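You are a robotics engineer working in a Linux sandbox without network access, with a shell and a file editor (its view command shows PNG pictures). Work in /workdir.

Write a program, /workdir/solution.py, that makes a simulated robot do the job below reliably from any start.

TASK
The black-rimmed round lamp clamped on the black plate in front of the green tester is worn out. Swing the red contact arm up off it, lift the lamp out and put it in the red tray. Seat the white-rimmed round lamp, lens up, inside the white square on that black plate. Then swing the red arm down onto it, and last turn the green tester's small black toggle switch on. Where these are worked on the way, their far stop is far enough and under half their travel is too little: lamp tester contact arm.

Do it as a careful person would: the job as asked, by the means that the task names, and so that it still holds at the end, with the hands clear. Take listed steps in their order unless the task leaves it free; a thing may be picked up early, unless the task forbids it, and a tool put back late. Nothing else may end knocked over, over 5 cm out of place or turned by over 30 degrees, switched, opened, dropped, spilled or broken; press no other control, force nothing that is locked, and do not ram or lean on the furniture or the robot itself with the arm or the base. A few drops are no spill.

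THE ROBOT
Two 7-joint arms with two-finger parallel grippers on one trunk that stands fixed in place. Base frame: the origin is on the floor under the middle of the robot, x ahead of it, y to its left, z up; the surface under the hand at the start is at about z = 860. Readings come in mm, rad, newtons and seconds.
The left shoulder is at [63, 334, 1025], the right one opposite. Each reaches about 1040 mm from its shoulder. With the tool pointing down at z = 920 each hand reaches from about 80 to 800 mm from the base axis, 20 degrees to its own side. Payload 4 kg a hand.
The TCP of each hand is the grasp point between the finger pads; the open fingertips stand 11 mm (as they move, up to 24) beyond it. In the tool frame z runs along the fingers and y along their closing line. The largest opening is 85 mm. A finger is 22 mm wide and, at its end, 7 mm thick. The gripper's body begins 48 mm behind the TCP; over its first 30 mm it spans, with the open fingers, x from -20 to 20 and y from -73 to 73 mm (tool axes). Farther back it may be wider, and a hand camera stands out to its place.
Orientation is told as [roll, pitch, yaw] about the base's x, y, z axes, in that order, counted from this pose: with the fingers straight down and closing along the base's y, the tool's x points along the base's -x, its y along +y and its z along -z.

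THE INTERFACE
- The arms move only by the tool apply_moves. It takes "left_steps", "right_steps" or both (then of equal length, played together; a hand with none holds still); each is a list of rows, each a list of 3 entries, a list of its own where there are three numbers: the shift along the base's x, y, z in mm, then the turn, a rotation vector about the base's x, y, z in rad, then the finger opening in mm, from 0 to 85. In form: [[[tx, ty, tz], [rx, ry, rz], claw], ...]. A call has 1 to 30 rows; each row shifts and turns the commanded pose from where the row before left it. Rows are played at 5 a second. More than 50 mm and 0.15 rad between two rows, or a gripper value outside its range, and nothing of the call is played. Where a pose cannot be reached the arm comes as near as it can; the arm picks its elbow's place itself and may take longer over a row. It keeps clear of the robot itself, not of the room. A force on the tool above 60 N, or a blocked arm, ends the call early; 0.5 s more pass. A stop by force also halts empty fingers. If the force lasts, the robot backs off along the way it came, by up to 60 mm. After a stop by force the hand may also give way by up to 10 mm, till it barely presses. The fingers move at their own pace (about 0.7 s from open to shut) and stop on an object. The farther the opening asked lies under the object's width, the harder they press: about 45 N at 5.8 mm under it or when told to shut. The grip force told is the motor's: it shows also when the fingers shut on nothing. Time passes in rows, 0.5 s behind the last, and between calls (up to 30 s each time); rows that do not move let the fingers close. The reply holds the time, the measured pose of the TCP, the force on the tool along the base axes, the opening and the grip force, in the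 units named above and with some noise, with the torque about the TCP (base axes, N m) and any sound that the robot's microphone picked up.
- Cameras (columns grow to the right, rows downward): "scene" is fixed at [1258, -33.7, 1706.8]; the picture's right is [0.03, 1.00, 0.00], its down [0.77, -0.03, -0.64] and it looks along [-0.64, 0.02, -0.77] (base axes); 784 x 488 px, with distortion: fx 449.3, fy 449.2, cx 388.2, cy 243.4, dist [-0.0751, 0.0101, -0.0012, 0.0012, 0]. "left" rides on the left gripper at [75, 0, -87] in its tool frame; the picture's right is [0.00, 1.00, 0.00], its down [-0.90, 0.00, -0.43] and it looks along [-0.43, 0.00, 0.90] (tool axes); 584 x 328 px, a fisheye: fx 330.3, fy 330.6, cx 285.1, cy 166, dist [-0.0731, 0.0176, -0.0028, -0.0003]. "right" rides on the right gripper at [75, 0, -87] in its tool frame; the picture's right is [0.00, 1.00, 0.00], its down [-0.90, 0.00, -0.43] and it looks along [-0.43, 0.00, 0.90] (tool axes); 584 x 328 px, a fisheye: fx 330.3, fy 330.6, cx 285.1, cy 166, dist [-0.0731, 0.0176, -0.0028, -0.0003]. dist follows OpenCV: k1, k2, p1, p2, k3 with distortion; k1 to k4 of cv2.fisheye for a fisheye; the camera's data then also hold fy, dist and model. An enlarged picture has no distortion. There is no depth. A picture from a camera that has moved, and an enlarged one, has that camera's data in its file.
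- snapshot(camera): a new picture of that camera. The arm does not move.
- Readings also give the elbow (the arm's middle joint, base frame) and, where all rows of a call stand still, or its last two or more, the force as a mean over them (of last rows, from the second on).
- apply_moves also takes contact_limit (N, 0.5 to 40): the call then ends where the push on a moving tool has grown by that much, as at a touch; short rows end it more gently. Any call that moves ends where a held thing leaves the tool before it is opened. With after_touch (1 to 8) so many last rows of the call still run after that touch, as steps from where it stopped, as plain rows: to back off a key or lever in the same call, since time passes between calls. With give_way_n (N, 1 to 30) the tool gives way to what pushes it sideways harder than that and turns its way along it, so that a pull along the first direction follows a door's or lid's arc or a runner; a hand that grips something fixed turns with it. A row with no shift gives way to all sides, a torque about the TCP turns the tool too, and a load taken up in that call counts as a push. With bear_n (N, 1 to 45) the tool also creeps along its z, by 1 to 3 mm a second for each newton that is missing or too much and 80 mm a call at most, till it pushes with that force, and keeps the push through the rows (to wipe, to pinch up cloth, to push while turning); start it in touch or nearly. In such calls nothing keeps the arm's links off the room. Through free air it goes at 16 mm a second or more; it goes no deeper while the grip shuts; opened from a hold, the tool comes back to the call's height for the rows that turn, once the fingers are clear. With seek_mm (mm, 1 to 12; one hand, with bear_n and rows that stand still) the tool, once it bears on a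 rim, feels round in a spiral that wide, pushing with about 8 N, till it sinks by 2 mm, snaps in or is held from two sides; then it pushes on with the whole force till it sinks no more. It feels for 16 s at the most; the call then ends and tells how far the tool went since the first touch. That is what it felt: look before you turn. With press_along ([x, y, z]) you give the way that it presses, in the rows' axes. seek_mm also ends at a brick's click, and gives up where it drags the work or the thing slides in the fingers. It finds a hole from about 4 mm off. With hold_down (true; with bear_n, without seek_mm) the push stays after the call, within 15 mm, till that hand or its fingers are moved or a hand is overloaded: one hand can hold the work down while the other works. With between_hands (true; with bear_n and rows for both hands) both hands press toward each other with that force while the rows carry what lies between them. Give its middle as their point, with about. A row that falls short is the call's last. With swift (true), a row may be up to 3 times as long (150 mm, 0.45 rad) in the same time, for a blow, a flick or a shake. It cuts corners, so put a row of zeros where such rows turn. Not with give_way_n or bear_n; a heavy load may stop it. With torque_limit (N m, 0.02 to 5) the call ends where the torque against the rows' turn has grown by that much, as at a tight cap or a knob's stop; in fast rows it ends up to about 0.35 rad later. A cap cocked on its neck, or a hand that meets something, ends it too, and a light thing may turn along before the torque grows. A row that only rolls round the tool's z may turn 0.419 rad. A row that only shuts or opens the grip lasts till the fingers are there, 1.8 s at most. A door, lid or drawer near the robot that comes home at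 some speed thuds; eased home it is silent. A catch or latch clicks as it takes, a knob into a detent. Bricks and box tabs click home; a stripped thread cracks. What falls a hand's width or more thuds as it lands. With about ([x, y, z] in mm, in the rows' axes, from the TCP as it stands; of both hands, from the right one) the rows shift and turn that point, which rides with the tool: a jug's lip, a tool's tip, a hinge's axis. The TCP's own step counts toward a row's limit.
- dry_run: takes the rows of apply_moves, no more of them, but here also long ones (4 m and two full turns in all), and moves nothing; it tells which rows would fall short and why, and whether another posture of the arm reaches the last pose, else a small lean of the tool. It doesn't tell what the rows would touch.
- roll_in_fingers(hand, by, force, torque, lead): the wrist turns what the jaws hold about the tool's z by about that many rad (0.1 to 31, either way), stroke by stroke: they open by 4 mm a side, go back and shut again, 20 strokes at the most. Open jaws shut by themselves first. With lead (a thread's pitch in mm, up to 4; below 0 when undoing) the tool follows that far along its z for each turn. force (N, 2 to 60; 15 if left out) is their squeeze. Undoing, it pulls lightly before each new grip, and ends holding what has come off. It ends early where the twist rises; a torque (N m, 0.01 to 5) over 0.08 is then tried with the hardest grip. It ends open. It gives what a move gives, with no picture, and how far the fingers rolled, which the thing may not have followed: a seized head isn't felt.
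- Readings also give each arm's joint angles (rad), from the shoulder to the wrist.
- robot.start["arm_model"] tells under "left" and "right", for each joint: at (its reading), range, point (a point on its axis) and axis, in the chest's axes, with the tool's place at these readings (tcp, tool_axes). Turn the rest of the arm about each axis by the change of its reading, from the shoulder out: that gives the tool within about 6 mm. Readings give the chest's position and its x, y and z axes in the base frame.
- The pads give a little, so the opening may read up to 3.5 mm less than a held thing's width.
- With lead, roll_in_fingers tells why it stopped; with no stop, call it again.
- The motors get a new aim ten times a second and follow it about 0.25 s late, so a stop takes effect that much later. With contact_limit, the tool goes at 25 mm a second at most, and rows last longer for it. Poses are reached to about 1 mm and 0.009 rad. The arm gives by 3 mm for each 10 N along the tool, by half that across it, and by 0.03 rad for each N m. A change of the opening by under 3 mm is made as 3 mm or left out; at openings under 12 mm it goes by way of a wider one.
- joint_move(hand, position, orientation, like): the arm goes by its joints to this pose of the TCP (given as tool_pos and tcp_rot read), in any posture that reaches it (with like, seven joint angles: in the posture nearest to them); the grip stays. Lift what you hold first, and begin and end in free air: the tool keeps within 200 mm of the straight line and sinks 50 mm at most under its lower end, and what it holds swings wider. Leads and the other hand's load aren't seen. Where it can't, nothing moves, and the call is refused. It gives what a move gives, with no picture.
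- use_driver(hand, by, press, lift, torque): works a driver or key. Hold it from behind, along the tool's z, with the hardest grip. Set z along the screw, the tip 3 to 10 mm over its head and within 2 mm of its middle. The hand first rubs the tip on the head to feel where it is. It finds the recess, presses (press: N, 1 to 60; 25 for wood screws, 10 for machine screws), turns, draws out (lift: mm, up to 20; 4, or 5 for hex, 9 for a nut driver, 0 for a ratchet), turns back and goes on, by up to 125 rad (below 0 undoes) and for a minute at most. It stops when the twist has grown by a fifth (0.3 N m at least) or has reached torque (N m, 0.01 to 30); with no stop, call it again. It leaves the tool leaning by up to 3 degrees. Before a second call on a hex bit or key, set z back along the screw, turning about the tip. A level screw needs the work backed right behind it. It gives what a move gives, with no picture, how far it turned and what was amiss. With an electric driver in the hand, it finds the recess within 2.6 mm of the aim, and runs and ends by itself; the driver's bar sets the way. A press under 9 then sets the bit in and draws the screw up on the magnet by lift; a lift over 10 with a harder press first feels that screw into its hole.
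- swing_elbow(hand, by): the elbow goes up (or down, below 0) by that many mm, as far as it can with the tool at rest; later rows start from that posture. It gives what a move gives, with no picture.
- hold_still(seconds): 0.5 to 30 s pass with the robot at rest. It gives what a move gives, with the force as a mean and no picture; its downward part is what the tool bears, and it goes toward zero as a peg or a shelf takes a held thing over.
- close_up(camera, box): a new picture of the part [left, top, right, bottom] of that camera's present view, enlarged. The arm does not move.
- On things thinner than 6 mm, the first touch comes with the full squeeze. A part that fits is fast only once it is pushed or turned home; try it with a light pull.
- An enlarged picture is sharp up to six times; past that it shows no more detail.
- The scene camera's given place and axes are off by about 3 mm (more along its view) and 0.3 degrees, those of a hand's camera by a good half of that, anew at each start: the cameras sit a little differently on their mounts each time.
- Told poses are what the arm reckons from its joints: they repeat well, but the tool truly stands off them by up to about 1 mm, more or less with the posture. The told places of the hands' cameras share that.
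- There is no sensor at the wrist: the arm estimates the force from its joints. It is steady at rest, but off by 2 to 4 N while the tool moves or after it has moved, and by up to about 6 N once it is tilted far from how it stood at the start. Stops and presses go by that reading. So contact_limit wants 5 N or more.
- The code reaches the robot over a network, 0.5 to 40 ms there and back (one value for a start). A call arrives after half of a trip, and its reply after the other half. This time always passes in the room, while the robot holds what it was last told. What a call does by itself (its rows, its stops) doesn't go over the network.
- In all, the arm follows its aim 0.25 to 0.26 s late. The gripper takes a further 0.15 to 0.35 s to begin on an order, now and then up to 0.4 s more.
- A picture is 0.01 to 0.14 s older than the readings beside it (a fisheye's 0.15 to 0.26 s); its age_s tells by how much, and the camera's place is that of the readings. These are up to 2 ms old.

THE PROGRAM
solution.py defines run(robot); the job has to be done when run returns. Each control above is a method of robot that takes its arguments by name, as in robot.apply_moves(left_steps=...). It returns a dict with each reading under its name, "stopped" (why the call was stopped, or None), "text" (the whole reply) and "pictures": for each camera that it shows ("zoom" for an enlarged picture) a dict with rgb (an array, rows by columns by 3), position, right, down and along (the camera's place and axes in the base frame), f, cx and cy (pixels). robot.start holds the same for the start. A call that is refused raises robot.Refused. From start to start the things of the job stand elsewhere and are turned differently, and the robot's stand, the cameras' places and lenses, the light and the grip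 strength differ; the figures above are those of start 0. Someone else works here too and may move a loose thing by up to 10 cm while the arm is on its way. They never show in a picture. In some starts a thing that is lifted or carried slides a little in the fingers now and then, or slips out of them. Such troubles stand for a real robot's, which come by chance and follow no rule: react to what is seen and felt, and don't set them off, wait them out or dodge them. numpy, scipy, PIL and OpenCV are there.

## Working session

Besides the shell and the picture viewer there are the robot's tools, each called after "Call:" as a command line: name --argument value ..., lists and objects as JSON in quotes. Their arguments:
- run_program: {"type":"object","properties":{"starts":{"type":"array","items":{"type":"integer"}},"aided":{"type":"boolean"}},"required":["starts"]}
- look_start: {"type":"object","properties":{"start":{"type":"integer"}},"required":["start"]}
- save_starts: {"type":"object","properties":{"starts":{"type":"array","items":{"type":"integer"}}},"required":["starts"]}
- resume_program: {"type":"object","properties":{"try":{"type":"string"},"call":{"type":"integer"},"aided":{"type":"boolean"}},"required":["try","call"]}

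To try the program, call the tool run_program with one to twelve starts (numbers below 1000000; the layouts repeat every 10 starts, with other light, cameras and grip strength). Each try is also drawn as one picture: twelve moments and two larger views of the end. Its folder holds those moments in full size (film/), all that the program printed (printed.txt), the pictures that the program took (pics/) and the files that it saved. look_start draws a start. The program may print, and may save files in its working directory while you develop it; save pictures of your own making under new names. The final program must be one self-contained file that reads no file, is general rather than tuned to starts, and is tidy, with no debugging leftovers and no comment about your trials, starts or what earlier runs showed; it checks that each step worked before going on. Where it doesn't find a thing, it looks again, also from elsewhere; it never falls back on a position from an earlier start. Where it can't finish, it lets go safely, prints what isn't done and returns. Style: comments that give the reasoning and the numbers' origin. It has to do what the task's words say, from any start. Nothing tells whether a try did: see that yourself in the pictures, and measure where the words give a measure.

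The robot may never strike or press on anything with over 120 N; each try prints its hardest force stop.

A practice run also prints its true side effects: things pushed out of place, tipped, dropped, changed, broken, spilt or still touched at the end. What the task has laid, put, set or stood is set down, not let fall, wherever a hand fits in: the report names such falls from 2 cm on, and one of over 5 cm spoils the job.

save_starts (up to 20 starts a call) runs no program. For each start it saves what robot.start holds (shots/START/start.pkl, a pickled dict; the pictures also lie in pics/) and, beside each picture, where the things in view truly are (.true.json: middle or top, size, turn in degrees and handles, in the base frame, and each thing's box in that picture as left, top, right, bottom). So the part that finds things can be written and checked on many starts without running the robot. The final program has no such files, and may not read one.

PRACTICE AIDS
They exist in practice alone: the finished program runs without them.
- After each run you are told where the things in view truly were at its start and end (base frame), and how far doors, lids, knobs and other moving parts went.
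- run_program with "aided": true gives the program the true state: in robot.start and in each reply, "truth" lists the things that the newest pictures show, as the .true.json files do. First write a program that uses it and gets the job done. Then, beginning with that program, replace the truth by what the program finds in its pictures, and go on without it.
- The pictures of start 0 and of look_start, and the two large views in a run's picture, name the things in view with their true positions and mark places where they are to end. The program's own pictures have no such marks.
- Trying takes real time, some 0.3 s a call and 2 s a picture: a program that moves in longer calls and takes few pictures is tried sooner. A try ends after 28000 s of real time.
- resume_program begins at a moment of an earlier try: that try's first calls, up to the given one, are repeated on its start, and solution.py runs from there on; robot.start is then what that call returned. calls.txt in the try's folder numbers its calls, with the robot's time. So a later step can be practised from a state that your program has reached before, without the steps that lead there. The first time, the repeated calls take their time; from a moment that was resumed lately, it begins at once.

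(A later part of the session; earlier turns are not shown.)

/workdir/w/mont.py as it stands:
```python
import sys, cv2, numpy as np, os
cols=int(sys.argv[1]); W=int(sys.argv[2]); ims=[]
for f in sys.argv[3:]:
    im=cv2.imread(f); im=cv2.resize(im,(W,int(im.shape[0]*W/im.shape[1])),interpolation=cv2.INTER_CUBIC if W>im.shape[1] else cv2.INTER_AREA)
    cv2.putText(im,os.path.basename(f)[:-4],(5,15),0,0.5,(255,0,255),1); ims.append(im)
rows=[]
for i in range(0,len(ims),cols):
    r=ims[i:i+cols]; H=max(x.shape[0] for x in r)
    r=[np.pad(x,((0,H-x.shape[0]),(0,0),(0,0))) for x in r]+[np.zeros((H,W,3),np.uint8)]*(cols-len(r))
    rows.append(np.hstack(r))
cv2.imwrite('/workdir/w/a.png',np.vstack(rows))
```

Call:
run_program --starts '[21,22,23,24,25,26,27,28,29,30]'

```text
start 21: the program ran to its end; ended at 183 s after 115 calls; force stops 0; side effects: none; picture: runs/016_start21/film.png
truly, at the start (base frame, mm): lamp tester contact arm middle [536.0, -125.0, 911.0], turned to 88.0 degrees (shut 0.0, open 88.0); puck lamp middle [590.0, -125.0, 883.0], turned -180.0 degrees; reject tray middle [924.0, 39.0, 875.0], turned 169.0 degrees; puck lamp middle [672.0, 28.0, 865.0], turned 137.0 degrees; lamp tester nest top [590.0, -125.0, 878.0], turned -180.0 degrees; lamp tester switch middle [640.0, -200.0, 923.0], turned to -25.0 degrees (shut -25.0, open 25.0); pass tray middle [420.0, 4.0, 875.0], turned -180.0 degrees; lamp tester dial middle [494.0, -204.0, 920.0], turned to 0.0 degrees (shut 0.0, open 180.0)
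truly, at the end (base frame, mm): lamp tester contact arm middle [536.0, -125.0, 911.0], turned to 88.0 degrees (shut 0.0, open 88.0); puck lamp middle [920.0, 38.0, 869.0], turned -111.0 degrees; reject tray middle [924.0, 39.0, 875.0], turned 169.0 degrees; puck lamp middle [590.0, -124.0, 883.0], turned 74.0 degrees; lamp tester nest top [590.0, -125.0, 878.0], turned -180.0 degrees; lamp tester switch middle [640.0, -200.0, 937.0], turned to 25.0 degrees (shut -25.0, open 25.0); lamp tester dial middle [494.0, -204.0, 920.0], turned to 0.0 degrees (shut 0.0, open 180.0); pass tray middle [420.0, 4.0, 875.0], turned -180.0 degrees; fuse test key middle [830.0, -175.0, 927.0], slid to -0.0 (shut 0.0, open 5.0)
truly, parts that move: lamp tester contact arm turns from 0 (shut) to 88 (open) degrees: 88 at the start, -0 to 88 on the way, 88 at the end; lamp tester switch turns from -25 (shut) to 25 (open) degrees: -25 at the start, -25 to 25 on the way, 25 at the end; lamp tester dial turns from 0 (shut) to 180 (open) degrees: 0 at the start, 0 to 0 on the way, 0 at the end; fuse test key slides from 0 (shut) to 5 (open) mm: -0 at the start, -0 to -0 on the way, -0 at the end; hot air dial turns from 0 (shut) to 140 (open) degrees: 0 at the start, 0 to 0 on the way, 0 at the end
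The job is done.

start 22: the program ran to its end; ended at 188 s after 120 calls; force stops 0; side effects: none; picture: runs/016_start22/film.png
truly, at the start (base frame, mm): lamp tester contact arm middle [486.0, -75.0, 911.0], turned to 88.0 degrees (shut 0.0, open 88.0); puck lamp middle [540.0, -75.0, 883.0], turned 180.0 degrees; reject tray middle [810.0, 258.0, 875.0], turned -177.0 degrees; puck lamp middle [602.0, 53.0, 865.0], turned 167.0 degrees; lamp tester nest top [540.0, -75.0, 878.0], turned 180.0 degrees; lamp tester switch middle [590.0, -150.0, 923.0], turned to -25.0 degrees (shut -25.0, open 25.0); lamp tester dial middle [444.0, -154.0, 920.0], turned to 0.0 degrees (shut 0.0, open 180.0); pass tray middle [370.0, 218.0, 875.0], turned 180.0 degrees; fuse test key middle [780.0, -125.0, 927.0], slid to -0.0 (shut 0.0, open 5.0)
truly, at the end (base frame, mm): lamp tester contact arm middle [486.0, -75.0, 911.0], turned to 88.0 degrees (shut 0.0, open 88.0); puck lamp middle [810.0, 257.0, 869.0], turned -151.0 degrees; reject tray middle [810.0, 258.0, 875.0], turned -177.0 degrees; puck lamp middle [540.0, -75.0, 883.0], turned 105.0 degrees; lamp tester nest top [540.0, -75.0, 878.0], turned 180.0 degrees; lamp tester switch middle [590.0, -150.0, 937.0], turned to 25.0 degrees (shut -25.0, open 25.0); lamp tester dial middle [444.0, -154.0, 920.0], turned to 0.0 degrees (shut 0.0, open 180.0); pass tray middle [370.0, 218.0, 875.0], turned 180.0 degrees; fuse test key middle [780.0, -125.0, 927.0], slid to -0.0 (shut 0.0, open 5.0); fuse middle [770.0, 150.0, 862.0], turned 172.0 degrees
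truly, parts that move: lamp tester contact arm turns from 0 (shut) to 88 (open) degrees: 88 at the start, -0 to 88 on the way, 88 at the end; lamp tester switch turns from -25 (shut) to 25 (open) degrees: -25 at the start, -25 to 25 on the way, 25 at the end; lamp tester dial turns from 0 (shut) to 180 (open) degrees: 0 at the start, 0 to 0 on the way, 0 at the end; fuse test key slides from 0 (shut) to 5 (open) mm: -0 at the start, -0 to -0 on the way, -0 at the end; hinge drawer slides from 0 (shut) to 357 (open) mm: 0 at the start, 0 to 0 on the way, 0 at the end
The job is done.

start 23: the program ran to its end; ended at 202 s after 133 calls; force stops 0; side effects: none; picture: runs/016_start23/film.png
truly, at the start (base frame, mm): lamp tester contact arm middle [486.0, -75.0, 911.0], turned to 88.0 degrees (shut 0.0, open 88.0); puck lamp middle [540.0, -75.0, 883.0], turned 180.0 degrees; reject tray middle [743.0, 196.0, 875.0], turned -147.0 degrees; puck lamp middle [582.0, 153.0, 865.0], turned -5.0 degrees; lamp tester nest top [540.0, -75.0, 878.0], turned 180.0 degrees; lamp tester switch middle [590.0, -150.0, 923.0], turned to -25.0 degrees (shut -25.0, open 25.0); lamp tester dial middle [444.0, -154.0, 920.0], turned to 0.0 degrees (shut 0.0, open 180.0); pass tray middle [370.0, 142.0, 875.0], turned 180.0 degrees; fuse test key middle [780.0, -125.0, 927.0], slid to -0.0 (shut 0.0, open 5.0)
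truly, at the end (base frame, mm): lamp tester contact arm middle [486.0, -75.0, 911.0], turned to 88.0 degrees (shut 0.0, open 88.0); puck lamp middle [743.0, 196.0, 869.0], turned -122.0 degrees; reject tray middle [743.0, 196.0, 875.0], turned -147.0 degrees; puck lamp middle [542.0, -74.0, 883.0], turned -69.0 degrees; lamp tester nest top [540.0, -75.0, 878.0], turned 180.0 degrees; lamp tester switch middle [590.0, -150.0, 937.0], turned to 25.0 degrees (shut -25.0, open 25.0); lamp tester dial middle [444.0, -154.0, 920.0], turned to 0.0 degrees (shut 0.0, open 180.0); pass tray middle [370.0, 142.0, 875.0], turned 180.0 degrees; fuse test key middle [780.0, -125.0, 927.0], slid to -0.0 (shut 0.0, open 5.0)
truly, parts that move: lamp tester contact arm turns from 0 (shut) to 88 (open) degrees: 88 at the start, -0 to 88 on the way, 88 at the end; lamp tester switch turns from -25 (shut) to 25 (open) degrees: -25 at the start, -25 to 25 on the way, 25 at the end; lamp tester dial turns from 0 (shut) to 180 (open) degrees: 0 at the start, 0 to 0 on the way, 0 at the end; fuse test key slides from 0 (shut) to 5 (open) mm: -0 at the start, -0 to -0 on the way, -0 at the end
Trying again: the white-rimmed lamp has been moved.
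The job is done.

start 24: the program ran to its end; ended at 188 s after 122 calls; force stops 0; side effects: none; picture: runs/016_start24/film.png
truly, at the start (base frame, mm): lamp tester contact arm middle [486.0, -175.0, 911.0], turned to 88.0 degrees (shut 0.0, open 88.0); puck lamp middle [540.0, -175.0, 883.0], turned 180.0 degrees; reject tray middle [795.0, 109.0, 875.0], turned -22.0 degrees; puck lamp middle [594.0, -58.0, 865.0], turned -133.0 degrees; lamp tester nest top [540.0, -175.0, 878.0], turned 180.0 degrees; lamp tester switch middle [590.0, -250.0, 923.0], turned to -25.0 degrees (shut -25.0, open 25.0); lamp tester dial middle [444.0, -254.0, 920.0], turned to 0.0 degrees (shut 0.0, open 180.0); pass tray middle [370.0, 72.0, 875.0], turned 180.0 degrees
truly, at the end (base frame, mm): lamp tester contact arm middle [486.0, -175.0, 911.0], turned to 88.0 degrees (shut 0.0, open 88.0); puck lamp middle [795.0, 108.0, 869.0], turned -47.0 degrees; reject tray middle [795.0, 109.0, 875.0], turned -22.0 degrees; puck lamp middle [540.0, -175.0, 883.0], turned 173.0 degrees; lamp tester nest top [540.0, -175.0, 878.0], turned 180.0 degrees; lamp tester switch middle [590.0, -250.0, 937.0], turned to 25.0 degrees (shut -25.0, open 25.0); lamp tester dial middle [444.0, -254.0, 920.0], turned to 0.0 degrees (shut 0.0, open 180.0); pass tray middle [370.0, 72.0, 875.0], turned 180.0 degrees; fuse test key middle [780.0, -225.0, 927.0], slid to -0.0 (shut 0.0, open 5.0)
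truly, parts that move: lamp tester contact arm turns from 0 (shut) to 88 (open) degrees: 88 at the start, -0 to 88 on the way, 88 at the end; lamp tester switch turns from -25 (shut) to 25 (open) degrees: -25 at the start, -25 to 25 on the way, 25 at the end; lamp tester dial turns from 0 (shut) to 180 (open) degrees: 0 at the start, 0 to 0 on the way, 0 at the end; fuse test key slides from 0 (shut) to 5 (open) mm: -0 at the start, -0 to -0 on the way, -0 at the end
The job is done.

start 25: the program ran to its end; ended at 210 s after 137 calls; force stops 0; side effects: none; picture: runs/016_start25/film.png
truly, at the start (base frame, mm): lamp tester contact arm middle [486.0, -125.0, 911.0], turned to 88.0 degrees (shut 0.0, open 88.0); puck lamp middle [540.0, -125.0, 883.0], turned 180.0 degrees; reject tray middle [810.0, 194.0, 875.0], turned -177.0 degrees; puck lamp middle [592.0, 103.0, 865.0], turned -63.0 degrees; lamp tester nest top [540.0, -125.0, 878.0], turned 180.0 degrees; lamp tester switch middle [590.0, -200.0, 923.0], turned to -25.0 degrees (shut -25.0, open 25.0); lamp tester dial middle [444.0, -204.0, 920.0], turned to 0.0 degrees (shut 0.0, open 180.0); pass tray middle [370.0, 154.0, 875.0], turned 180.0 degrees
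truly, at the end (base frame, mm): lamp tester contact arm middle [486.0, -125.0, 911.0], turned to 88.0 degrees (shut 0.0, open 88.0); puck lamp middle [811.0, 194.0, 869.0], turned -151.0 degrees; reject tray middle [810.0, 194.0, 875.0], turned -177.0 degrees; puck lamp middle [541.0, -124.0, 883.0], turned -130.0 degrees; lamp tester nest top [540.0, -125.0, 878.0], turned 180.0 degrees; lamp tester switch middle [590.0, -200.0, 937.0], turned to 25.0 degrees (shut -25.0, open 25.0); lamp tester dial middle [444.0, -204.0, 920.0], turned to 0.0 degrees (shut 0.0, open 180.0); pass tray middle [370.0, 154.0, 875.0], turned 180.0 degrees; fuse test key middle [780.0, -175.0, 927.0], slid to -0.0 (shut 0.0, open 5.0)
truly, parts that move: lamp tester contact arm turns from 0 (shut) to 88 (open) degrees: 88 at the start, -0 to 88 on the way, 88 at the end; lamp tester switch turns from -25 (shut) to 25 (open) degrees: -25 at the start, -25 to 25 on the way, 25 at the end; lamp tester dial turns from 0 (shut) to 180 (open) degrees: 0 at the start, 0 to 0 on the way, 0 at the end; fuse test key slides from 0 (shut) to 5 (open) mm: -0 at the start, -0 to -0 on the way, -0 at the end; hinge drawer slides from 0 (shut) to 357 (open) mm: 0 at the start, 0 to 0 on the way, 0 at the end
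Trying again: the white-rimmed lamp has been moved.
The job is done.

start 26: the program ran to its end; ended at 194 s after 124 calls; force stops 0; side effects: none; picture: runs/016_start26/film.png
truly, at the start (base frame, mm): lamp tester contact arm middle [486.0, -125.0, 911.0], turned to 88.0 degrees (shut 0.0, open 88.0); puck lamp middle [540.0, -125.0, 883.0], turned 180.0 degrees; reject tray middle [847.0, 144.0, 875.0], turned 23.0 degrees; puck lamp middle [587.0, 74.0, 865.0], turned 170.0 degrees; lamp tester nest top [540.0, -125.0, 878.0], turned 180.0 degrees; lamp tester switch middle [590.0, -200.0, 923.0], turned to -25.0 degrees (shut -25.0, open 25.0); lamp tester dial middle [444.0, -204.0, 920.0], turned to 0.0 degrees (shut 0.0, open 180.0); pass tray middle [370.0, 101.0, 875.0], turned 180.0 degrees; fuse middle [770.0, 33.0, 862.0], turned 172.0 degrees; fuse test key middle [780.0, -175.0, 927.0], slid to -0.0 (shut 0.0, open 5.0)
truly, at the end (base frame, mm): lamp tester contact arm middle [486.0, -125.0, 911.0], turned to 88.0 degrees (shut 0.0, open 88.0); puck lamp middle [847.0, 142.0, 869.0], turned -129.0 degrees; reject tray middle [847.0, 144.0, 875.0], turned 23.0 degrees; puck lamp middle [539.0, -124.0, 883.0], turned 106.0 degrees; lamp tester nest top [540.0, -125.0, 878.0], turned 180.0 degrees; lamp tester switch middle [590.0, -200.0, 937.0], turned to 25.0 degrees (shut -25.0, open 25.0); lamp tester dial middle [444.0, -204.0, 920.0], turned to 0.0 degrees (shut 0.0, open 180.0); pass tray middle [370.0, 101.0, 875.0], turned 180.0 degrees; fuse test key middle [780.0, -175.0, 927.0], slid to -0.0 (shut 0.0, open 5.0)
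truly, parts that move: lamp tester contact arm turns from 0 (shut) to 88 (open) degrees: 88 at the start, -0 to 88 on the way, 88 at the end; lamp tester switch turns from -25 (shut) to 25 (open) degrees: -25 at the start, -25 to 25 on the way, 25 at the end; lamp tester dial turns from 0 (shut) to 180 (open) degrees: 0 at the start, 0 to 0 on the way, 0 at the end; fuse test key slides from 0 (shut) to 5 (open) mm: -0 at the start, -0 to -0 on the way, -0 at the end; hot air dial turns from 0 (shut) to 140 (open) degrees: 0 at the start, 0 to 0 on the way, 0 at the end
The job is done.

start 27: the program ran to its end; ended at 227 s after 151 calls; force stops 0; side effects: none; picture: runs/016_start27/film.png
truly, at the start (base frame, mm): lamp tester contact arm middle [486.0, -125.0, 911.0], turned to 88.0 degrees (shut 0.0, open 88.0); puck lamp middle [540.0, -125.0, 883.0], turned 180.0 degrees; reject tray middle [755.0, 39.0, 875.0], turned 14.0 degrees; puck lamp middle [609.0, 145.0, 865.0], turned -97.0 degrees; lamp tester nest top [540.0, -125.0, 878.0], turned 180.0 degrees; lamp tester switch middle [590.0, -200.0, 923.0], turned to -25.0 degrees (shut -25.0, open 25.0); pass tray middle [370.0, 8.0, 875.0], turned 180.0 degrees; lamp tester dial middle [444.0, -204.0, 920.0], turned to 0.0 degrees (shut 0.0, open 180.0)
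truly, at the end (base frame, mm): lamp tester contact arm middle [486.0, -125.0, 911.0], turned to 88.0 degrees (shut 0.0, open 88.0); puck lamp middle [755.0, 38.0, 869.0], turned -139.0 degrees; reject tray middle [755.0, 39.0, 875.0], turned 14.0 degrees; puck lamp middle [540.0, -126.0, 883.0], turned -169.0 degrees; lamp tester nest top [540.0, -125.0, 878.0], turned 180.0 degrees; lamp tester switch middle [590.0, -200.0, 937.0], turned to 25.0 degrees (shut -25.0, open 25.0); lamp tester dial middle [444.0, -204.0, 920.0], turned to 0.0 degrees (shut 0.0, open 180.0); fuse test key middle [780.0, -175.0, 927.0], slid to -0.0 (shut 0.0, open 5.0); pass tray middle [370.0, 8.0, 875.0], turned 180.0 degrees
truly, parts that move: lamp tester contact arm turns from 0 (shut) to 88 (open) degrees: 88 at the start, -0 to 88 on the way, 88 at the end; lamp tester switch turns from -25 (shut) to 25 (open) degrees: -25 at the start, -25 to 25 on the way, 25 at the end; lamp tester dial turns from 0 (shut) to 180 (open) degrees: 0 at the start, 0 to 0 on the way, 0 at the end; fuse test key slides from 0 (shut) to 5 (open) mm: -0 at the start, -0 to -0 on the way, -0 at the end; hot air dial turns from 0 (shut) to 140 (open) degrees: 0 at the start, 0 to 0 on the way, 0 at the end
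The job is done.

start 28: the program ran to its end; ended at 190 s after 126 calls; force stops 0; side effects: none; picture: runs/016_start28/film.png
truly, at the start (base frame, mm): lamp tester contact arm middle [486.0, -75.0, 911.0], turned to 88.0 degrees (shut 0.0, open 88.0); puck lamp middle [540.0, -75.0, 883.0], turned 180.0 degrees; reject tray middle [829.0, 130.0, 875.0], turned 112.0 degrees; puck lamp middle [595.0, 60.0, 865.0], turned 146.0 degrees; lamp tester nest top [540.0, -75.0, 878.0], turned 180.0 degrees; lamp tester switch middle [590.0, -150.0, 923.0], turned to -25.0 degrees (shut -25.0, open 25.0); lamp tester dial middle [444.0, -154.0, 920.0], turned to 0.0 degrees (shut 0.0, open 180.0); pass tray middle [370.0, 64.0, 875.0], turned 180.0 degrees; fuse test key middle [780.0, -125.0, 927.0], slid to -0.0 (shut 0.0, open 5.0)
truly, at the end (base frame, mm): lamp tester contact arm middle [486.0, -75.0, 911.0], turned to 88.0 degrees (shut 0.0, open 88.0); puck lamp middle [833.0, 130.0, 869.0], turned -94.0 degrees; reject tray middle [829.0, 130.0, 875.0], turned 112.0 degrees; puck lamp middle [540.0, -76.0, 883.0], turned 79.0 degrees; lamp tester nest top [540.0, -75.0, 878.0], turned 180.0 degrees; lamp tester switch middle [590.0, -150.0, 937.0], turned to 25.0 degrees (shut -25.0, open 25.0); lamp tester dial middle [444.0, -154.0, 920.0], turned to 0.0 degrees (shut 0.0, open 180.0); pass tray middle [370.0, 64.0, 875.0], turned 180.0 degrees; fuse test key middle [780.0, -125.0, 927.0], slid to -0.0 (shut 0.0, open 5.0)
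truly, parts that move: lamp tester contact arm turns from 0 (shut) to 88 (open) degrees: 88 at the start, -0 to 88 on the way, 88 at the end; lamp tester switch turns from -25 (shut) to 25 (open) degrees: -25 at the start, -25 to 25 on the way, 25 at the end; lamp tester dial turns from 0 (shut) to 180 (open) degrees: 0 at the start, 0 to 0 on the way, 0 at the end; fuse test key slides from 0 (shut) to 5 (open) mm: -0 at the start, -0 to -0 on the way, -0 at the end; hot air dial turns from 0 (shut) to 140 (open) degrees: 0 at the start, 0 to 0 on the way, 0 at the end
The job is done.

start 29: the program ran to its end; ended at 220 s after 147 calls; force stops 0; side effects: none; picture: runs/016_start29/film.png
truly, at the start (base frame, mm): lamp tester contact arm middle [536.0, -125.0, 911.0], turned to 88.0 degrees (shut 0.0, open 88.0); puck lamp middle [590.0, -125.0, 883.0], turned 180.0 degrees; reject tray middle [908.0, 52.0, 875.0], turned 75.0 degrees; puck lamp middle [612.0, 72.0, 865.0], turned -8.0 degrees; lamp tester nest top [590.0, -125.0, 878.0], turned 180.0 degrees; lamp tester switch middle [640.0, -200.0, 923.0], turned to -25.0 degrees (shut -25.0, open 25.0); pass tray middle [420.0, 8.0, 875.0], turned 180.0 degrees; lamp tester dial middle [494.0, -204.0, 920.0], turned to 0.0 degrees (shut 0.0, open 180.0)
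truly, at the end (base frame, mm): lamp tester contact arm middle [536.0, -125.0, 911.0], turned to 88.0 degrees (shut 0.0, open 88.0); puck lamp middle [910.0, 52.0, 869.0], turned -109.0 degrees; reject tray middle [908.0, 52.0, 875.0], turned 75.0 degrees; puck lamp middle [590.0, -125.0, 883.0], turned -73.0 degrees; lamp tester nest top [590.0, -125.0, 878.0], turned 180.0 degrees; lamp tester switch middle [640.0, -200.0, 937.0], turned to 25.0 degrees (shut -25.0, open 25.0); lamp tester dial middle [494.0, -204.0, 920.0], turned to 0.0 degrees (shut 0.0, open 180.0); pass tray middle [420.0, 8.0, 875.0], turned 180.0 degrees; fuse test key middle [830.0, -175.0, 927.0], slid to -0.0 (shut 0.0, open 5.0)
truly, parts that move: lamp tester contact arm turns from 0 (shut) to 88 (open) degrees: 88 at the start, -0 to 88 on the way, 88 at the end; lamp tester switch turns from -25 (shut) to 25 (open) degrees: -25 at the start, -25 to 25 on the way, 25 at the end; lamp tester dial turns from 0 (shut) to 180 (open) degrees: 0 at the start, 0 to 0 on the way, 0 at the end; fuse test key slides from 0 (shut) to 5 (open) mm: -0 at the start, -0 to -0 on the way, -0 at the end; hot air dial turns from 0 (shut) to 140 (open) degrees: 0 at the start, 0 to 0 on the way, 0 at the end
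The job is done.

start 30: the program ran to its end; ended at 182 s after 119 calls; force stops 0; side effects: none; picture: runs/016_start30/film.png
truly, at the start (base frame, mm): lamp tester contact arm middle [536.0, -175.0, 911.0], turned to 88.0 degrees (shut 0.0, open 88.0); puck lamp middle [590.0, -175.0, 883.0], turned -180.0 degrees; reject tray middle [931.0, 94.0, 875.0], turned -20.0 degrees; puck lamp middle [616.0, 64.0, 865.0], turned 3.0 degrees; lamp tester nest top [590.0, -175.0, 878.0], turned -180.0 degrees; lamp tester switch middle [640.0, -250.0, 923.0], turned to -25.0 degrees (shut -25.0, open 25.0); lamp tester dial middle [494.0, -254.0, 920.0], turned to 0.0 degrees (shut 0.0, open 180.0); pass tray middle [420.0, 53.0, 875.0], turned -180.0 degrees
truly, at the end (base frame, mm): lamp tester contact arm middle [536.0, -175.0, 911.0], turned to 88.0 degrees (shut 0.0, open 88.0); puck lamp middle [942.0, 99.0, 869.0], turned -106.0 degrees; reject tray middle [932.0, 97.0, 875.0], turned -19.0 degrees; puck lamp middle [590.0, -175.0, 883.0], turned -60.0 degrees; lamp tester nest top [590.0, -175.0, 878.0], turned -180.0 degrees; lamp tester switch middle [640.0, -250.0, 937.0], turned to 25.0 degrees (shut -25.0, open 25.0); lamp tester dial middle [494.0, -254.0, 920.0], turned to 0.0 degrees (shut 0.0, open 180.0); pass tray middle [420.0, 53.0, 875.0], turned -180.0 degrees; fuse test key middle [830.0, -225.0, 927.0], slid to -0.0 (shut 0.0, open 5.0)
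truly, parts that move: lamp tester contact arm turns from 0 (shut) to 88 (open) degrees: 88 at the start, -0 to 88 on the way, 88 at the end; lamp tester switch turns from -25 (shut) to 25 (open) degrees: -25 at the start, -25 to 25 on the way, 25 at the end; lamp tester dial turns from 0 (shut) to 180 (open) degrees: 0 at the start, 0 to 0 on the way, 0 at the end; fuse test key slides from 0 (shut) to 5 (open) mm: -0 at the start, -0 to -0 on the way, -0 at the end; hinge drawer slides from 0 (shut) to 357 (open) mm: 0 at the start, 0 to 0 on the way, 0 at the end; hot air dial turns from 0 (shut) to 140 (open) degrees: 0 at the start, 0 to 0 on the way, 0 at the end
The job is done.
```

```bash
cd /workdir; python3 w/sum.py 016 | cut -c1-330
```

```text
21 ang:2,1,91,90,3 swing:7 grip:62.9/39,62.4/38 tray:903.8 F4 w62.9 seat:904.7! F3 w62.4 down:4! sw:4c,4
22 ang:2,1,90,90,2 swing:14 grip:62.8/36,62.0/37 tray:891.2! F4 w62.8 seat:905.4! F3 w62.0 down:1! sw:2c,2
23 ang:2,1,90,90,1 swing:15 grip:62.8/36,62.8/36 tray:891.3! F1 w62.8 none:n ##:the white-rimmed lamp has been moved. seat:905.0! F2 w62.8 down:3! sw:5c,2
24 ang:2,3,90,91,3 swing:10 grip:62.7/27,62.7/27 tray:890.9! F2 w62.7 seat:904.9! F5 w62.7 down:3! sw:4c,4
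25 ang:2,2,91,90,0 swing:16 grip:62.7/42,63.4/41 tray:891.7! F3 w62.7 none:n ##:the white-rimmed lamp has been moved. seat:905.1! F2 w61.4 down:4! sw:5c,4
26 ang:2,3,90,90,2 swing:17 grip:62.9/39,62.4/39 tray:891.2! F3 w62.9 seat:905.2! F2 w61.9 down:3! sw:4c,2
27 ang:2,1,90,91,2 swing:9 grip:63.2/28,62.3/28,61.2/27 tray:891.0! F5 w62.8 seat:905.1! F4 w62.3,905.3! F4 w61.2 down:3! sw:5c,3
28 ang:2,1,90,90,1 swing:11 grip:63.2/27,63.2/28 tray:894.3! F5 w60.9 seat:905.5! F5 w61.2 down:23 sw:6c,5
29 ang:2,2,91,90,2 swing:8 grip:62.4/22,61.9/24,61.2/21 tray:891.2! F2 w62.4 seat:905.2! F4 w61.9,905.4! F5 w61.2 down:3! sw:6c,7
30 ang:2,2,90,90,2 swing:8 grip:62.4/42,63.6/42 tray:905.7 F1 w61.2 seat:905.6! F1 w62.0 down:2! sw:3c,2
```

```bash
cd /workdir; grep -E "put_in_tray|fit_tray" runs/016_start30/log.txt | cut -c1-200; echo; grep -E "put_in_tray|fit_tray" runs/016_start28/log.txt | cut -c1-200
```

```text
    fit_tray [937.3  92.5 861.5 160.5]
46 discard_worn>put_in_tray>settle>go l [909.3  98.6 930. ] [-15.2  40.2] F [-0.9  0.2 -0.5] w 61.2 39.5   
47 rry_out>discard_worn>put_in_tray>settle>rest l [909.1  98.9 930.5] [-15.2  40.3] F [-0.9  0.1 -0.3] w 61.2 39.1   
48 discard_worn>put_in_tray>settle>go l [910.2  98.8 930.4] [-15.7  39.9] F [-0.5  1.  -0.9] w 61.2 39.7   
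49 rry_out>discard_worn>put_in_tray>settle>rest l [910.3  99.2 930.5] [-15.7  39.9] F [-0.6  1.1 -0.8] w 61.2 39.7   
50 carry_out>discard_worn>put_in_tray>view snapshot {'camera': 'left'}
    fit_tray [946.6  96.8 841.1 160.5]
51 discard_worn>put_in_tray>settle>go l [933.2 101.3 929.9] [-15.2  39.9] F [-3.3  0.2 -0.5] w 61.2 38.9   
52 rry_out>discard_worn>put_in_tray>settle>rest l [933.1 101.2 930.3] [-15.2  39.9] F [-3.8  0.1 -0.8] w 61.2 40.2   
53 carry_out>discard_worn>put_in_tray>go l [933.4 101.2 905.7] [-15.2  39.9] F [-0.8  0.2  0.4] w 61.2 39.8   
54 ry_out>discard_worn>put_in_tray>release>rest l [933.5 101.3 905.8] [-15.2  39.9] F [-0.4  0.4  0.8] w 71.0 0.1   
55 discard_worn>put_in_tray>release>go l [933.4 101.5 935.6] [-15.2  40. ] F [ 0.2 -0.3 -0.2] w 71.0 0.1   
    fit_tray [932.8  97.  861.8 160.8]

    fit_tray [830.5 128.1 861.9 112. ]
48 discard_worn>put_in_tray>settle>go l [803.7 130.4 929.5] [-5.  40.2] F [-0.7  2.5 -2.7] w 60.9 25.8   
49 rry_out>discard_worn>put_in_tray>settle>rest l [803.3 130.1 929.4] [-5.1 40.2] F [-0.9  2.8 -2.5] w 60.9 25.8   
50 carry_out>discard_worn>put_in_tray>view snapshot {'camera': 'left'}
    fit_tray [830.  131.  860.6 111.7]
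51 discard_worn>put_in_tray>settle>go l [826.8 131.4 929.5] [-4.6 40.1] F [1.9 2.  1.1] w 60.9 26.1   
52 rry_out>discard_worn>put_in_tray>settle>rest l [826.4 131.2 929.2] [-4.5 40.1] F [1.7 2.2 0.9] w 60.9 25.3   
53 carry_out>discard_worn>put_in_tray>go l [827.3 131.2 894.3] [-4.5 40.1] F [0.5 3.8 2.6] w 60.9 26.1 STOP row 28 (left hand): the force on the tool changed by as much as   
54 carry_out>discard_worn>put_in_tray>go hold_still {'seconds': 0.5}
55 ry_out>discard_worn>put_in_tray>release>rest l [827.4 130.9 894.3] [-4.5 40.1] F [0.6 3.4 1.8] w 71.7 0.1   
56 discard_worn>put_in_tray>release>go l [826.8 131.1 924.1] [-4.5 40.1] F [-2.6  2.3  1. ] w 71.7 0.1   
    fit_tray [829.8 130.3 860.6 111.7]
```

```bash
cd /workdir; for s in 27 29; do echo == $s; grep -E "seat|fit_lamp|refind" runs/016_start$s/log.txt | sed -n '/seat>settle/,$p' | cut -c1-150 | grep -v "look_at>settle" | head -36; done; ls runs/016_start30/pics | tr '\n' ' '
```

```text
== 27
74 seat_new>seat>settle>go l [539.7   4.8 927.5] [-90.1  39.9] F [-0.5  2.7  2.1] w 62.3 28.4   
75 carry_out>seat_new>seat>settle>rest l [539.5   4.6 926.9] [-90.1  39.9] F [0.4 1.6 2.7] w 62.3 27.6   
76 carry_out>seat_new>seat>view snapshot {'camera': 'left'}
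    fit_lamp [539.3   0.6 902.7]
77 carry_out>seat_new>seat>go l [ 539.7 -122.1  927.7] [-90.   39.8] F [-1.7  3.4  2.2] w 62.3 28.2   
78 seat_new>seat>settle>go l [ 539.4 -122.   914.6] [-90.1  39.9] F [0.2 2.1 1.2] w 62.3 27.3   
79 carry_out>seat_new>seat>settle>rest l [ 539.4 -121.9  914.9] [-90.   39.9] F [0.1 1.9 1.2] w 62.3 27.8   
80 carry_out>seat_new>seat>go l [ 540.  -121.2  905.1] [-90.1  39.9] F [-1.   2.   3.2] w 62.3 26.9 STOP row 15 (left hand): the force on the tool cha
81 carry_out>seat_new>seat>go hold_still {'seconds': 0.5}
82 carry_out>seat_new>seat>release>rest l [ 540.  -121.2  905.1] [-90.   39.9] F [-0.6  1.8  2.6] w 71.3 0.0   
83 seat_new>seat>release>go l [ 539.6 -121.9  934.9] [-90.   39.8] F [-2.   2.6  2.6] w 71.3 0.0   
89 carry_out>seat_new>locate>look_at>view snapshot {'camera': 'left'}
    fit_lamp [ 540.  -123.8  881.5]
    refind_plate [ 539.8 -126.7  877.2   -0. ]
90 carry_out>seat_new>pick>go l [ 540.   -42.5 1030. ] [-90.   39.9] F [0.9 2.  0.6] w 85.1 0.0   
91 seat_new>pick>settle>go l [ 540.7 -120.7  936.5] [-90.1  39.8] F [-1.5  2.6  1.5] w 85.1 0.1   
92 carry_out>seat_new>pick>settle>rest l [ 540.5 -120.5  936.9] [-90.1  39.9] F [-1.8  3.   2.2] w 85.1 0.1   
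93 carry_out>seat_new>pick>view snapshot {'camera': 'left'}
    fit_lamp [ 539.9 -124.3  877.8]
    refind_plate [ 539.6 -126.3  877.3   -0. ]
94 seat_new>pick>settle>go l [ 540.3 -120.3  912.3] [-90.   39.9] F [-0.9  2.9  1.3] w 77.3 0.1   
95 carry_out>seat_new>pick>settle>rest l [ 540.3 -120.2  912.8] [-90.1  39.9] F [-1.2  2.8  1.4] w 77.3 0.1   
96 carry_out>seat_new>pick>go l [ 540.8 -120.5  901.5] [-90.1  39.8] F [-0.3  1.7  2.5] w 77.3 0.1 STOP row 18 (left hand): the force on the tool chan
97 carry_out>seat_new>pick>go l [ 540.5 -120.3  904.2] [-90.1  39.8] F [0.7 1.9 1.6] w 77.3 0.1   
98 carry_out>seat_new>pick>rest l [ 540.7 -120.3  905.4] [-90.   39.9] F [-0.9  3.   2.7] w 61.2 27.1   
99 carry_out>seat_new>pick>go l [ 540.5 -120.5  930. ] [-90.1  39.9] F [-1.   0.9  0.9] w 61.2 27.4   
100 carry_out>seat_new>pick>go l [538.8   3.4 930.3] [-90.   39.9] F [-2.3  2.6  0.2] w 61.2 26.5   
101 seat_new>seat>settle>go l [539.2   3.3 930.3] [-90.1  39.9] F [-2.2  2.5  0.2] w 61.2 27.0   
102 carry_out>seat_new>seat>settle>rest l [539.1   3.2 930.3] [-90.1  39.9] F [-2.3  2.4  0.2] w 61.2 27.1   
103 carry_out>seat_new>seat>view snapshot {'camera': 'left'}
    fit_lamp [538.7  -0.9 902.1]
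104 carry_out>seat_new>seat>go l [ 539.8 -122.5  929.7] [-90.   39.8] F [-0.6  4.7  2.3] w 61.2 27.3   
105 seat_new>seat>settle>go l [ 539.5 -122.5  917.5] [-90.1  39.8] F [-1.9  3.7  0.8] w 61.2 26.9   
106 carry_out>seat_new>seat>settle>rest l [ 539.5 -122.4  918.1] [-90.1  39.8] F [-2.2  3.8  0.9] w 61.2 27.1   
107 carry_out>seat_new>seat>go l [ 540.  -122.8  905.3] [-90.   39.9] F [-2.7  1.8  1.9] w 61.2 27.4 STOP row 19 (left hand): the force on the tool ch
108 carry_out>seat_new>seat>go hold_still {'seconds': 0.5}
== 29
78 seat_new>seat>settle>go l [591.7   4.5 928. ] [-90.  40.] F [ 1.8 -3.  -3.4] w 61.9 22.6   
79 carry_out>seat_new>seat>settle>rest l [591.5   4.7 927.4] [-89.7  40. ] F [ 2.  -3.6 -3.8] w 61.9 23.0   
80 carry_out>seat_new>seat>view snapshot {'camera': 'left'}
    fit_lamp [591.1   1.3 901.5]
81 carry_out>seat_new>seat>go l [ 592.7 -122.   926.5] [-89.8  39.8] F [ 1.2 -3.3 -4.7] w 61.9 22.6   
82 seat_new>seat>settle>go l [ 592.2 -121.4  915.3] [-89.8  39.9] F [ 0.6 -2.8 -2.9] w 61.9 22.8   
83 carry_out>seat_new>seat>settle>rest l [ 592.2 -122.4  914.8] [-89.9  39.9] F [ 0.3 -2.2 -3. ] w 61.9 23.1   
84 carry_out>seat_new>seat>go l [ 592.3 -122.   905.2] [-89.8  40. ] F [ 0.7 -3.6 -1.1] w 61.9 22.4 STOP row 17 (left hand): the force on the tool cha
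85 carry_out>seat_new>seat>go hold_still {'seconds': 0.5}
86 carry_out>seat_new>seat>release>rest l [ 592.3 -121.9  905.2] [-89.8  40. ] F [ 0.5 -4.4 -2.3] w 71.5 0.1   
87 seat_new>seat>release>go l [ 592.1 -122.3  935.1] [-89.7  40. ] F [ 0.9 -3.2 -4.7] w 71.5 0.1   
91 carry_out>seat_new>locate>look_at>view snapshot {'camera': 'left'}
    fit_lamp [ 592.9 -124.   880.9]
    refind_plate [ 590.  -125.3  877.6   -0. ]
92 carry_out>seat_new>pick>go l [ 592.1  -42.  1030.5] [-89.8  40. ] F [ 0.  -3.3 -2.7] w 85.2 0.0   
93 seat_new>pick>settle>go l [ 592.2 -121.2  936.2] [-89.9  39.9] F [ 0.6 -3.  -1.7] w 85.2 0.0   
94 carry_out>seat_new>pick>settle>rest l [ 592.2 -120.5  936.7] [-89.7  40. ] F [ 0.4 -2.  -1.6] w 85.2 0.1   
95 carry_out>seat_new>pick>view snapshot {'camera': 'left'}
    fit_lamp [ 592.3 -124.6  877.6]
    refind_plate [ 589.5 -125.2  877.2    0. ]
96 seat_new>pick>settle>go l [ 592.  -121.3  913.2] [-89.8  40. ] F [ 0.8 -1.9 -1.2] w 77.2 0.0   
97 carry_out>seat_new>pick>settle>rest l [ 591.9 -121.2  912.9] [-89.7  40. ] F [ 0.4 -1.7 -1.9] w 77.2 0.0   
98 carry_out>seat_new>pick>go l [ 592.5 -121.3  901.7] [-89.8  40.2] F [ 1.3 -3.4 -0.8] w 77.5 0.4 STOP row 18 (left hand): the force on the tool chan
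99 carry_out>seat_new>pick>go l [ 592.2 -121.4  903.7] [-89.8  40.2] F [ 1.7 -2.6 -3.1] w 77.2 0.0   
100 carry_out>seat_new>pick>rest l [ 592.8 -120.9  905.4] [-89.7  39.7] F [ 1.  -2.7 -1. ] w 61.2 21.4   
101 carry_out>seat_new>pick>go l [ 592.4 -121.   930.3] [-89.7  39.7] F [ 0.6 -4.2 -4.5] w 61.2 22.4   
102 carry_out>seat_new>pick>go l [592.    8.  930.5] [-90.1  40.1] F [ 2.2 -3.3 -5.5] w 61.2 21.8   
103 seat_new>seat>settle>go l [589.6   5.5 930.7] [-90.1  40. ] F [ 2.5 -3.3 -4.3] w 61.2 21.8   
104 carry_out>seat_new>seat>settle>rest l [589.5   5.3 930.5] [-90.   40.1] F [ 2.3 -3.6 -4.4] w 61.2 21.2   
105 carry_out>seat_new>seat>view snapshot {'camera': 'left'}
    fit_lamp [589.2   1.4 902.4]
106 carry_out>seat_new>seat>go l [ 589.9 -121.1  930.8] [-90.1  40. ] F [ 1.5 -2.8 -3.4] w 61.2 21.3   
107 seat_new>seat>settle>go l [ 589.4 -120.6  917.8] [-90.   40.1] F [ 1.5 -3.4 -2.4] w 61.2 22.2   
108 carry_out>seat_new>seat>settle>rest l [ 589.5 -120.6  918.3] [-90.   40.1] F [ 1.5 -3.4 -2.3] w 61.2 21.5   
109 carry_out>seat_new>seat>go l [ 590.1 -121.   905.4] [-90.1  40.1] F [ 1.1 -4.  -2.1] w 61.2 21.8 STOP row 19 (left hand): the force on the tool ch
110 carry_out>seat_new>seat>go hold_still {'seconds': 0.5}
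000_left.json 000_left.png 000_right.json 000_right.png 000_scene.json 000_scene.png 001_left.json 001_left.png 004_right.json 004_right.png 008_scene.json 008_scene.png 011_right.json 011_right.png 032_right.json 032_right.png 036_scene.json 036_scene.png 040_left.json 040_left.png 046_left.json 046_left.png 062_left.json 062_left.png 073_left.json 073_left.png 075_scene.json 075_scene.png 078_left.json 078_left.png 083_left.json 083_left.png 096_left.json 096_left.png 109_left.json 109_left.png 114_right.json 114_right.png 124_right.json 124_right.png 129_left.json 129_left.png 141_left.json 141_left.png 
```

```bash
cd /workdir; grep -E "camera_error|refind|snapshot|fit_lamp" runs/016_start29/log.txt | cut -c1-130 | head -50
```

```text
1 carry_out>prepare>view snapshot {'camera': 'left'}
    camera_error (array([ 0.8, -1.2, -1. ]), np.float64(0.9999999365176637))
3 carry_out>prepare>view snapshot {'camera': 'right'}
    camera_error (array([ 1.6, -1.7,  1.2]), np.float64(0.8099137635249439))
6 carry_out>prepare>search>scene snapshot {'camera': 'scene'}
11 out>raise_arm>see_arm>see_plate>look_at>view snapshot {'camera': 'right'}
    camera_error (array([ 5.4,  2.9, -5.4]), np.float64(0.34053366909398847))
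    refind_plate [ 593.2 -122.7  876.4    0.1]
28 out>raise_arm>see_arm>see_plate>look_at>view snapshot {'camera': 'right'}
    camera_error (array([ 3.7,  2. , -3.5]), np.float64(0.25029455948280427))
    refind_plate [ 592.9 -122.7  875.9    0.1]
31 carry_out>discard_worn>search>scene snapshot {'camera': 'scene'}
36 carry_out>discard_worn>locate>look_at>view snapshot {'camera': 'left'}
    camera_error (array([ 1.2,  0. , -0.6]), np.float64(0.8017816239938791))
    fit_lamp [ 591.7 -125.5  879.2]
40 carry_out>discard_worn>pick>view snapshot {'camera': 'left'}
    camera_error (array([ 1.3, -0.2, -0.8]), np.float64(0.5291756825782076))
    fit_lamp [ 591.2 -125.5  879.1]
    refind_plate [ 591.2 -125.3  877.9    0.1]
52 carry_out>discard_worn>put_in_tray>view snapshot {'camera': 'left'}
62 carry_out>discard_worn>locate>look_at>view snapshot {'camera': 'left'}
    camera_error (array([ 0.5,  0.6, -0.7]), np.float64(0.9999999365276364))
    fit_lamp [911.2  52.4 865.9]
64 carry_out>seat_new>locate>search>scene snapshot {'camera': 'scene'}
    fit_lamp [613.2  69.4 865.4]
67 carry_out>seat_new>locate>look_at>view snapshot {'camera': 'left'}
    camera_error (array([ 0.4,  0.6, -0.8]), np.float64(0.9999999365346568))
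    fit_lamp [612.6  72.4 862.9]
71 carry_out>seat_new>pick>view snapshot {'camera': 'left'}
    camera_error (array([ 0.6,  0.4, -0.4]), np.float64(0.9999999365114445))
    fit_lamp [612.5  71.6 860.3]
80 carry_out>seat_new>seat>view snapshot {'camera': 'left'}
    fit_lamp [591.1   1.3 901.5]
91 carry_out>seat_new>locate>look_at>view snapshot {'camera': 'left'}
    camera_error (array([ 1. ,  0.1, -0.8]), np.float64(0.7797893169634534))
    fit_lamp [ 592.9 -124.   880.9]
    refind_plate [ 590.  -125.3  877.6   -0. ]
95 carry_out>seat_new>pick>view snapshot {'camera': 'left'}
    camera_error (array([ 1.1,  0.1, -0.8]), np.float64(0.7028995900156599))
    fit_lamp [ 592.3 -124.6  877.6]
    refind_plate [ 589.5 -125.2  877.2    0. ]
105 carry_out>seat_new>seat>view snapshot {'camera': 'left'}
    fit_lamp [589.2   1.4 902.4]
116 carry_out>seat_new>locate>look_at>view snapshot {'camera': 'left'}
    camera_error (array([ 1.3, -0.1, -1.5]), np.float64(0.7915686565422516))
    fit_lamp [ 589.9 -124.4  880.1]
    refind_plate [ 589.7 -125.4  876.5   -0.1]
120 out>lower_arm>see_arm>see_plate>look_at>view snapshot {'camera': 'right'}
    camera_error (array([ 4.3,  2.3, -7.7]), np.float64(0.46077666619279584))
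    refind_plate [ 592.9 -122.8  876.8    0.1]
```

View /workdir/runs/016_start30/pics/062_left.png

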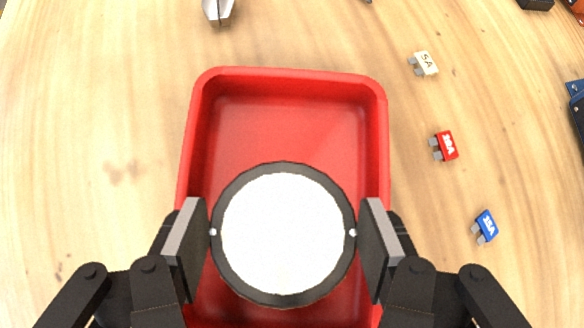

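```bash
cd /workdir; cat w/t9.py | head -50; for d in runs/016_start* runs/013_start*; do echo -n "$d "; awk '/snapshot/{cam=$0} /camera_error/ && cam ~ /left/ && /0.99999/ {gsub(/.*array\(\[/,""); gsub(/\]\).*/,""); printf "[%s] ", $0}' $d/log.txt | tr -s ' '; echo; done
```

```text
from t1 import *
from cam import load
import cv2, glob
ims=[]
for d in sys.argv[1:]:
    s=int(d.split('start')[1])%10; T=truth(s)['reject tray']; c=np.array(T['centre'])
    for f in sorted(glob.glob(f'/workdir/runs/{d}/pics/*left.png')):
        v=S.View(load(f))
        if np.linalg.norm(v.eye[:2]-c[:2])<130 and v.eye[2]<1080:
            y=S.find_tray(v,860,S.around(c,250)); print(f[14:],(v.eye-c),y and y.origin+[0,0,15]-c,log); log.clear()
            if y is None:
                im=cv2.imread(f); F=S.Frame(c[0],c[1],860,S.deg(T['yaw']))
                for u in v.project(F.to_base(S.rectangle(*S.TRAY_OUTER,16,20)[0]+[0,0,30])): cv2.circle(im,tuple(u.round().astype(int)),1,(255,255,0),-1)
                ims.append(im)
if ims: cv2.imwrite('/workdir/w/a.png',np.vstack([np.hstack((ims+ims)[:2]),np.hstack((ims+ims)[-2:])]))
runs/016_start21 [-1.4, 0.3, 1.2] [-1.7, 0.3, 1.1] [-1.5, -0. , 1.2] 
runs/016_start22 [0.3, 1.2, 0.7] 
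runs/016_start23 [-0.2, 0.9, -0.4] [-0.4, 1.1, -0.5] [-0.1, 1. , -0.6] [-0.4, 1.2, -0.5] [-0.4, 1. , -0.5] [-0.6, 1. , -0.3] 
runs/016_start24 [1.4, 1.9, 0.2] 
runs/016_start25 [-1.6, 0.2, 2.5] [-1.5, 0.1, 2.9] [-1.5, -0. , 2.7] [-1.8, -0. , 2.5] [-2. , -0.2, 2.6] [-1.5, -0.2, 2.5] [-1.5, -0.2, 2.3] [-1.9, -0.4, 2.6] 
runs/016_start26 [ 1.6, 2.7, -1.8] [ 1.7, 1.5, -1.8] [ 1.8, 1.6, -1.6] 
runs/016_start27 [-0.5, -0.9, -1.7] [-0.3, -1.4, -2.2] [-0.1, -1.7, -2. ] [-0.1, -1.2, -2.4] [-0.9, -1. , -1.6] [-1. , -1. , -1.6] 
runs/016_start28 [ 1.5, -0.6, 0.6] [ 1.6, -0.7, 0.5] [ 1.4, -0.9, 0. ] 
runs/016_start29 [ 0.8, -1.2, -1. ] [ 0.5, 0.6, -0.7] [ 0.4, 0.6, -0.8] [ 0.6, 0.4, -0.4] [ 1. , 0.1, -0.9] 
runs/016_start30 [-0.5, 1. , -0.4] [-0.6, 1.2, -0. ] [-0.4, 1.3, -0. ] [-0.7, 0.7, -0.1] 
runs/013_start10 [0.8, 0.9, 2.3] [1.2, 0.2, 2.8] [1.1, 0.5, 2.5] [1. , 0.3, 2.4] [0.7, 0.1, 2.5] 
runs/013_start11 [ 1.8, -0.1, -2.1] [ 1.7, -0.1, -2.1] [ 1.1, 0.7, -2.1] [ 1.3, 0.4, -2.2] 
runs/013_start14 [-0.5, 0.3, -2.6] [ 0.1, 0.1, -2.1] 
runs/013_start15 [1. , 0.1, 0. ] [ 0.5, 0.7, -0.4] [ 0.5, 0.7, -0. ] [ 0.5, 0.8, -0.3] 
runs/013_start17 [1. , 1.8, 2.9] [1. , 1.7, 3. ] [0.9, 1.5, 2.9] [1. , 1.4, 3.2] 
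runs/013_start18 [-1.2, -1.4, -1.5] [-1.5, -1.4, -0.5] 
runs/013_start19 [-1.5, -0.1, 1.1] [-0.9, -0.6, 1.1] [-0.7, -0.4, 1. ] [-1. , -0.5, 0.8] [-0.8, -0.5, 0.7] 
runs/013_start20 [ 4. , 1. , -2.5] [ 4.8, 1. , -2.9] [ 4.4, 0.9, -3. ] [ 4.5, 1.2, -2.9] [ 4.3, 1. , -2.6] [ 4.1, 0.9, -2.8] 
```

```bash
cd /workdir; python3 w/mont.py 2 1168 runs/016_start29/pics/001_left.png runs/016_start29/pics/000_left.png; ls runs/016_start29/pics | grep png | tr '\n' ' '; cat runs/016_start29/pics/001_left.json; cat runs/016_start29/pics/000_left.json
```

```text
000_left.png 000_right.png 000_scene.png 001_left.png 004_right.png 008_scene.png 014_right.png 035_right.png 039_scene.png 045_left.png 050_left.png 065_left.png 077_left.png 080_scene.png 083_left.png 088_left.png 099_left.png 111_left.png 116_left.png 127_left.png 140_left.png 145_right.png 157_right.png 164_left.png 174_left.png {"position": [371.0, 113.5, 1172.1], "right": [-0.0, 1.0, 0.0016], "down": [0.9024, -0.0006, 0.4309], "along": [0.4309, 0.0014, -0.9024], "f": 330.3, "cx": 285.1, "cy": 166.0, "fy": 330.6, "dist": [-0.0731, 0.0176, -0.0028, -0.0003], "model": "fisheye", "age_s": 0.206}{"position": [371.1, 113.3, 1172.2], "right": [0.0007, 1.0, 0.0015], "down": [0.9022, -0.0012, 0.4312], "along": [0.4312, 0.001, -0.9022], "f": 330.3, "cx": 285.1, "cy": 166.0, "fy": 330.6, "dist": [-0.0731, 0.0176, -0.0028, -0.0003], "model": "fisheye", "age_s": 0.226}
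```

```bash
cd /workdir; cat w/cam.py | head -20; head -20 w/t1.py; python3 - <<'P'
import cv2,numpy as np
a=[cv2.imread(f'/workdir/runs/016_start29/pics/{n}_left.png')[160:328,110:460] for n in ('001','083')]
cv2.imwrite('/workdir/w/a.png',cv2.resize(np.vstack(a),None,fx=3,fy=3,interpolation=cv2.INTER_CUBIC))
P
```

```text
import numpy as np, cv2, json
def load(path):
    p=json.load(open(path[:-4]+'.json')); p['rgb']=cv2.imread(path)[:,:,::-1].copy()
    for k in ('position','right','down','along'): p[k]=np.array(p[k],float)
    return p
def project(pic,P):
    d=np.asarray(P,float)-pic['position']
    z=np.maximum(d@pic['along'],1e-3); x=d@pic['right']/z; y=d@pic['down']/z
    k=pic.get('dist')
    if k is not None:
        r2=x*x+y*y
        if pic.get('model')=='fisheye':
            r=np.sqrt(r2)+1e-12; t=np.arctan(r); t2=t*t
            s=t*(1+t2*(k[0]+t2*(k[1]+t2*(k[2]+t2*k[3]))))/r; x,y=x*s,y*s
        else:
            s=1+r2*(k[0]+r2*(k[1]+r2*k[4]))
            x,y=x*s+2*k[2]*x*y+k[3]*(r2+2*x*x), y*s+k[2]*(r2+2*y*y)+2*k[3]*x*y
    return np.stack([pic['cx']+pic['f']*x,pic['cy']+pic.get('fy',pic['f'])*y],-1)
def ray(pic,uv):
    uv=np.asarray(uv,float).reshape(-1,1,2)
import sys, pickle, json, time; sys.path.insert(0,'/workdir/w')
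import importlib; import p1 as S; import numpy as np
from scipy.spatial.transform import Rotation as Rot
np.set_printoptions(precision=1,suppress=True,linewidth=200)
log=[]
of=S.View.fit
def fit(self,*a):
    v,s=of(self,*a); log.append(round(float(s),2)); return v,s
S.View.fit=fit
def truth(s):
    T={}
    for c in ['scene','left','right']:
        for t in json.load(open(f'/workdir/shots/{s}/pics/000_{c}.true.json'))['things']:
            n=t['name']
            if n=='puck lamp': n='worn' if t['centre'][2]>875 else 'new'
            T[n]=t
    return T
if __name__=='__main__':
  for s in map(int,sys.argv[1:]):
    d=pickle.load(open(f'/workdir/shots/{s}/start.pkl','rb')); T=truth(s)
```

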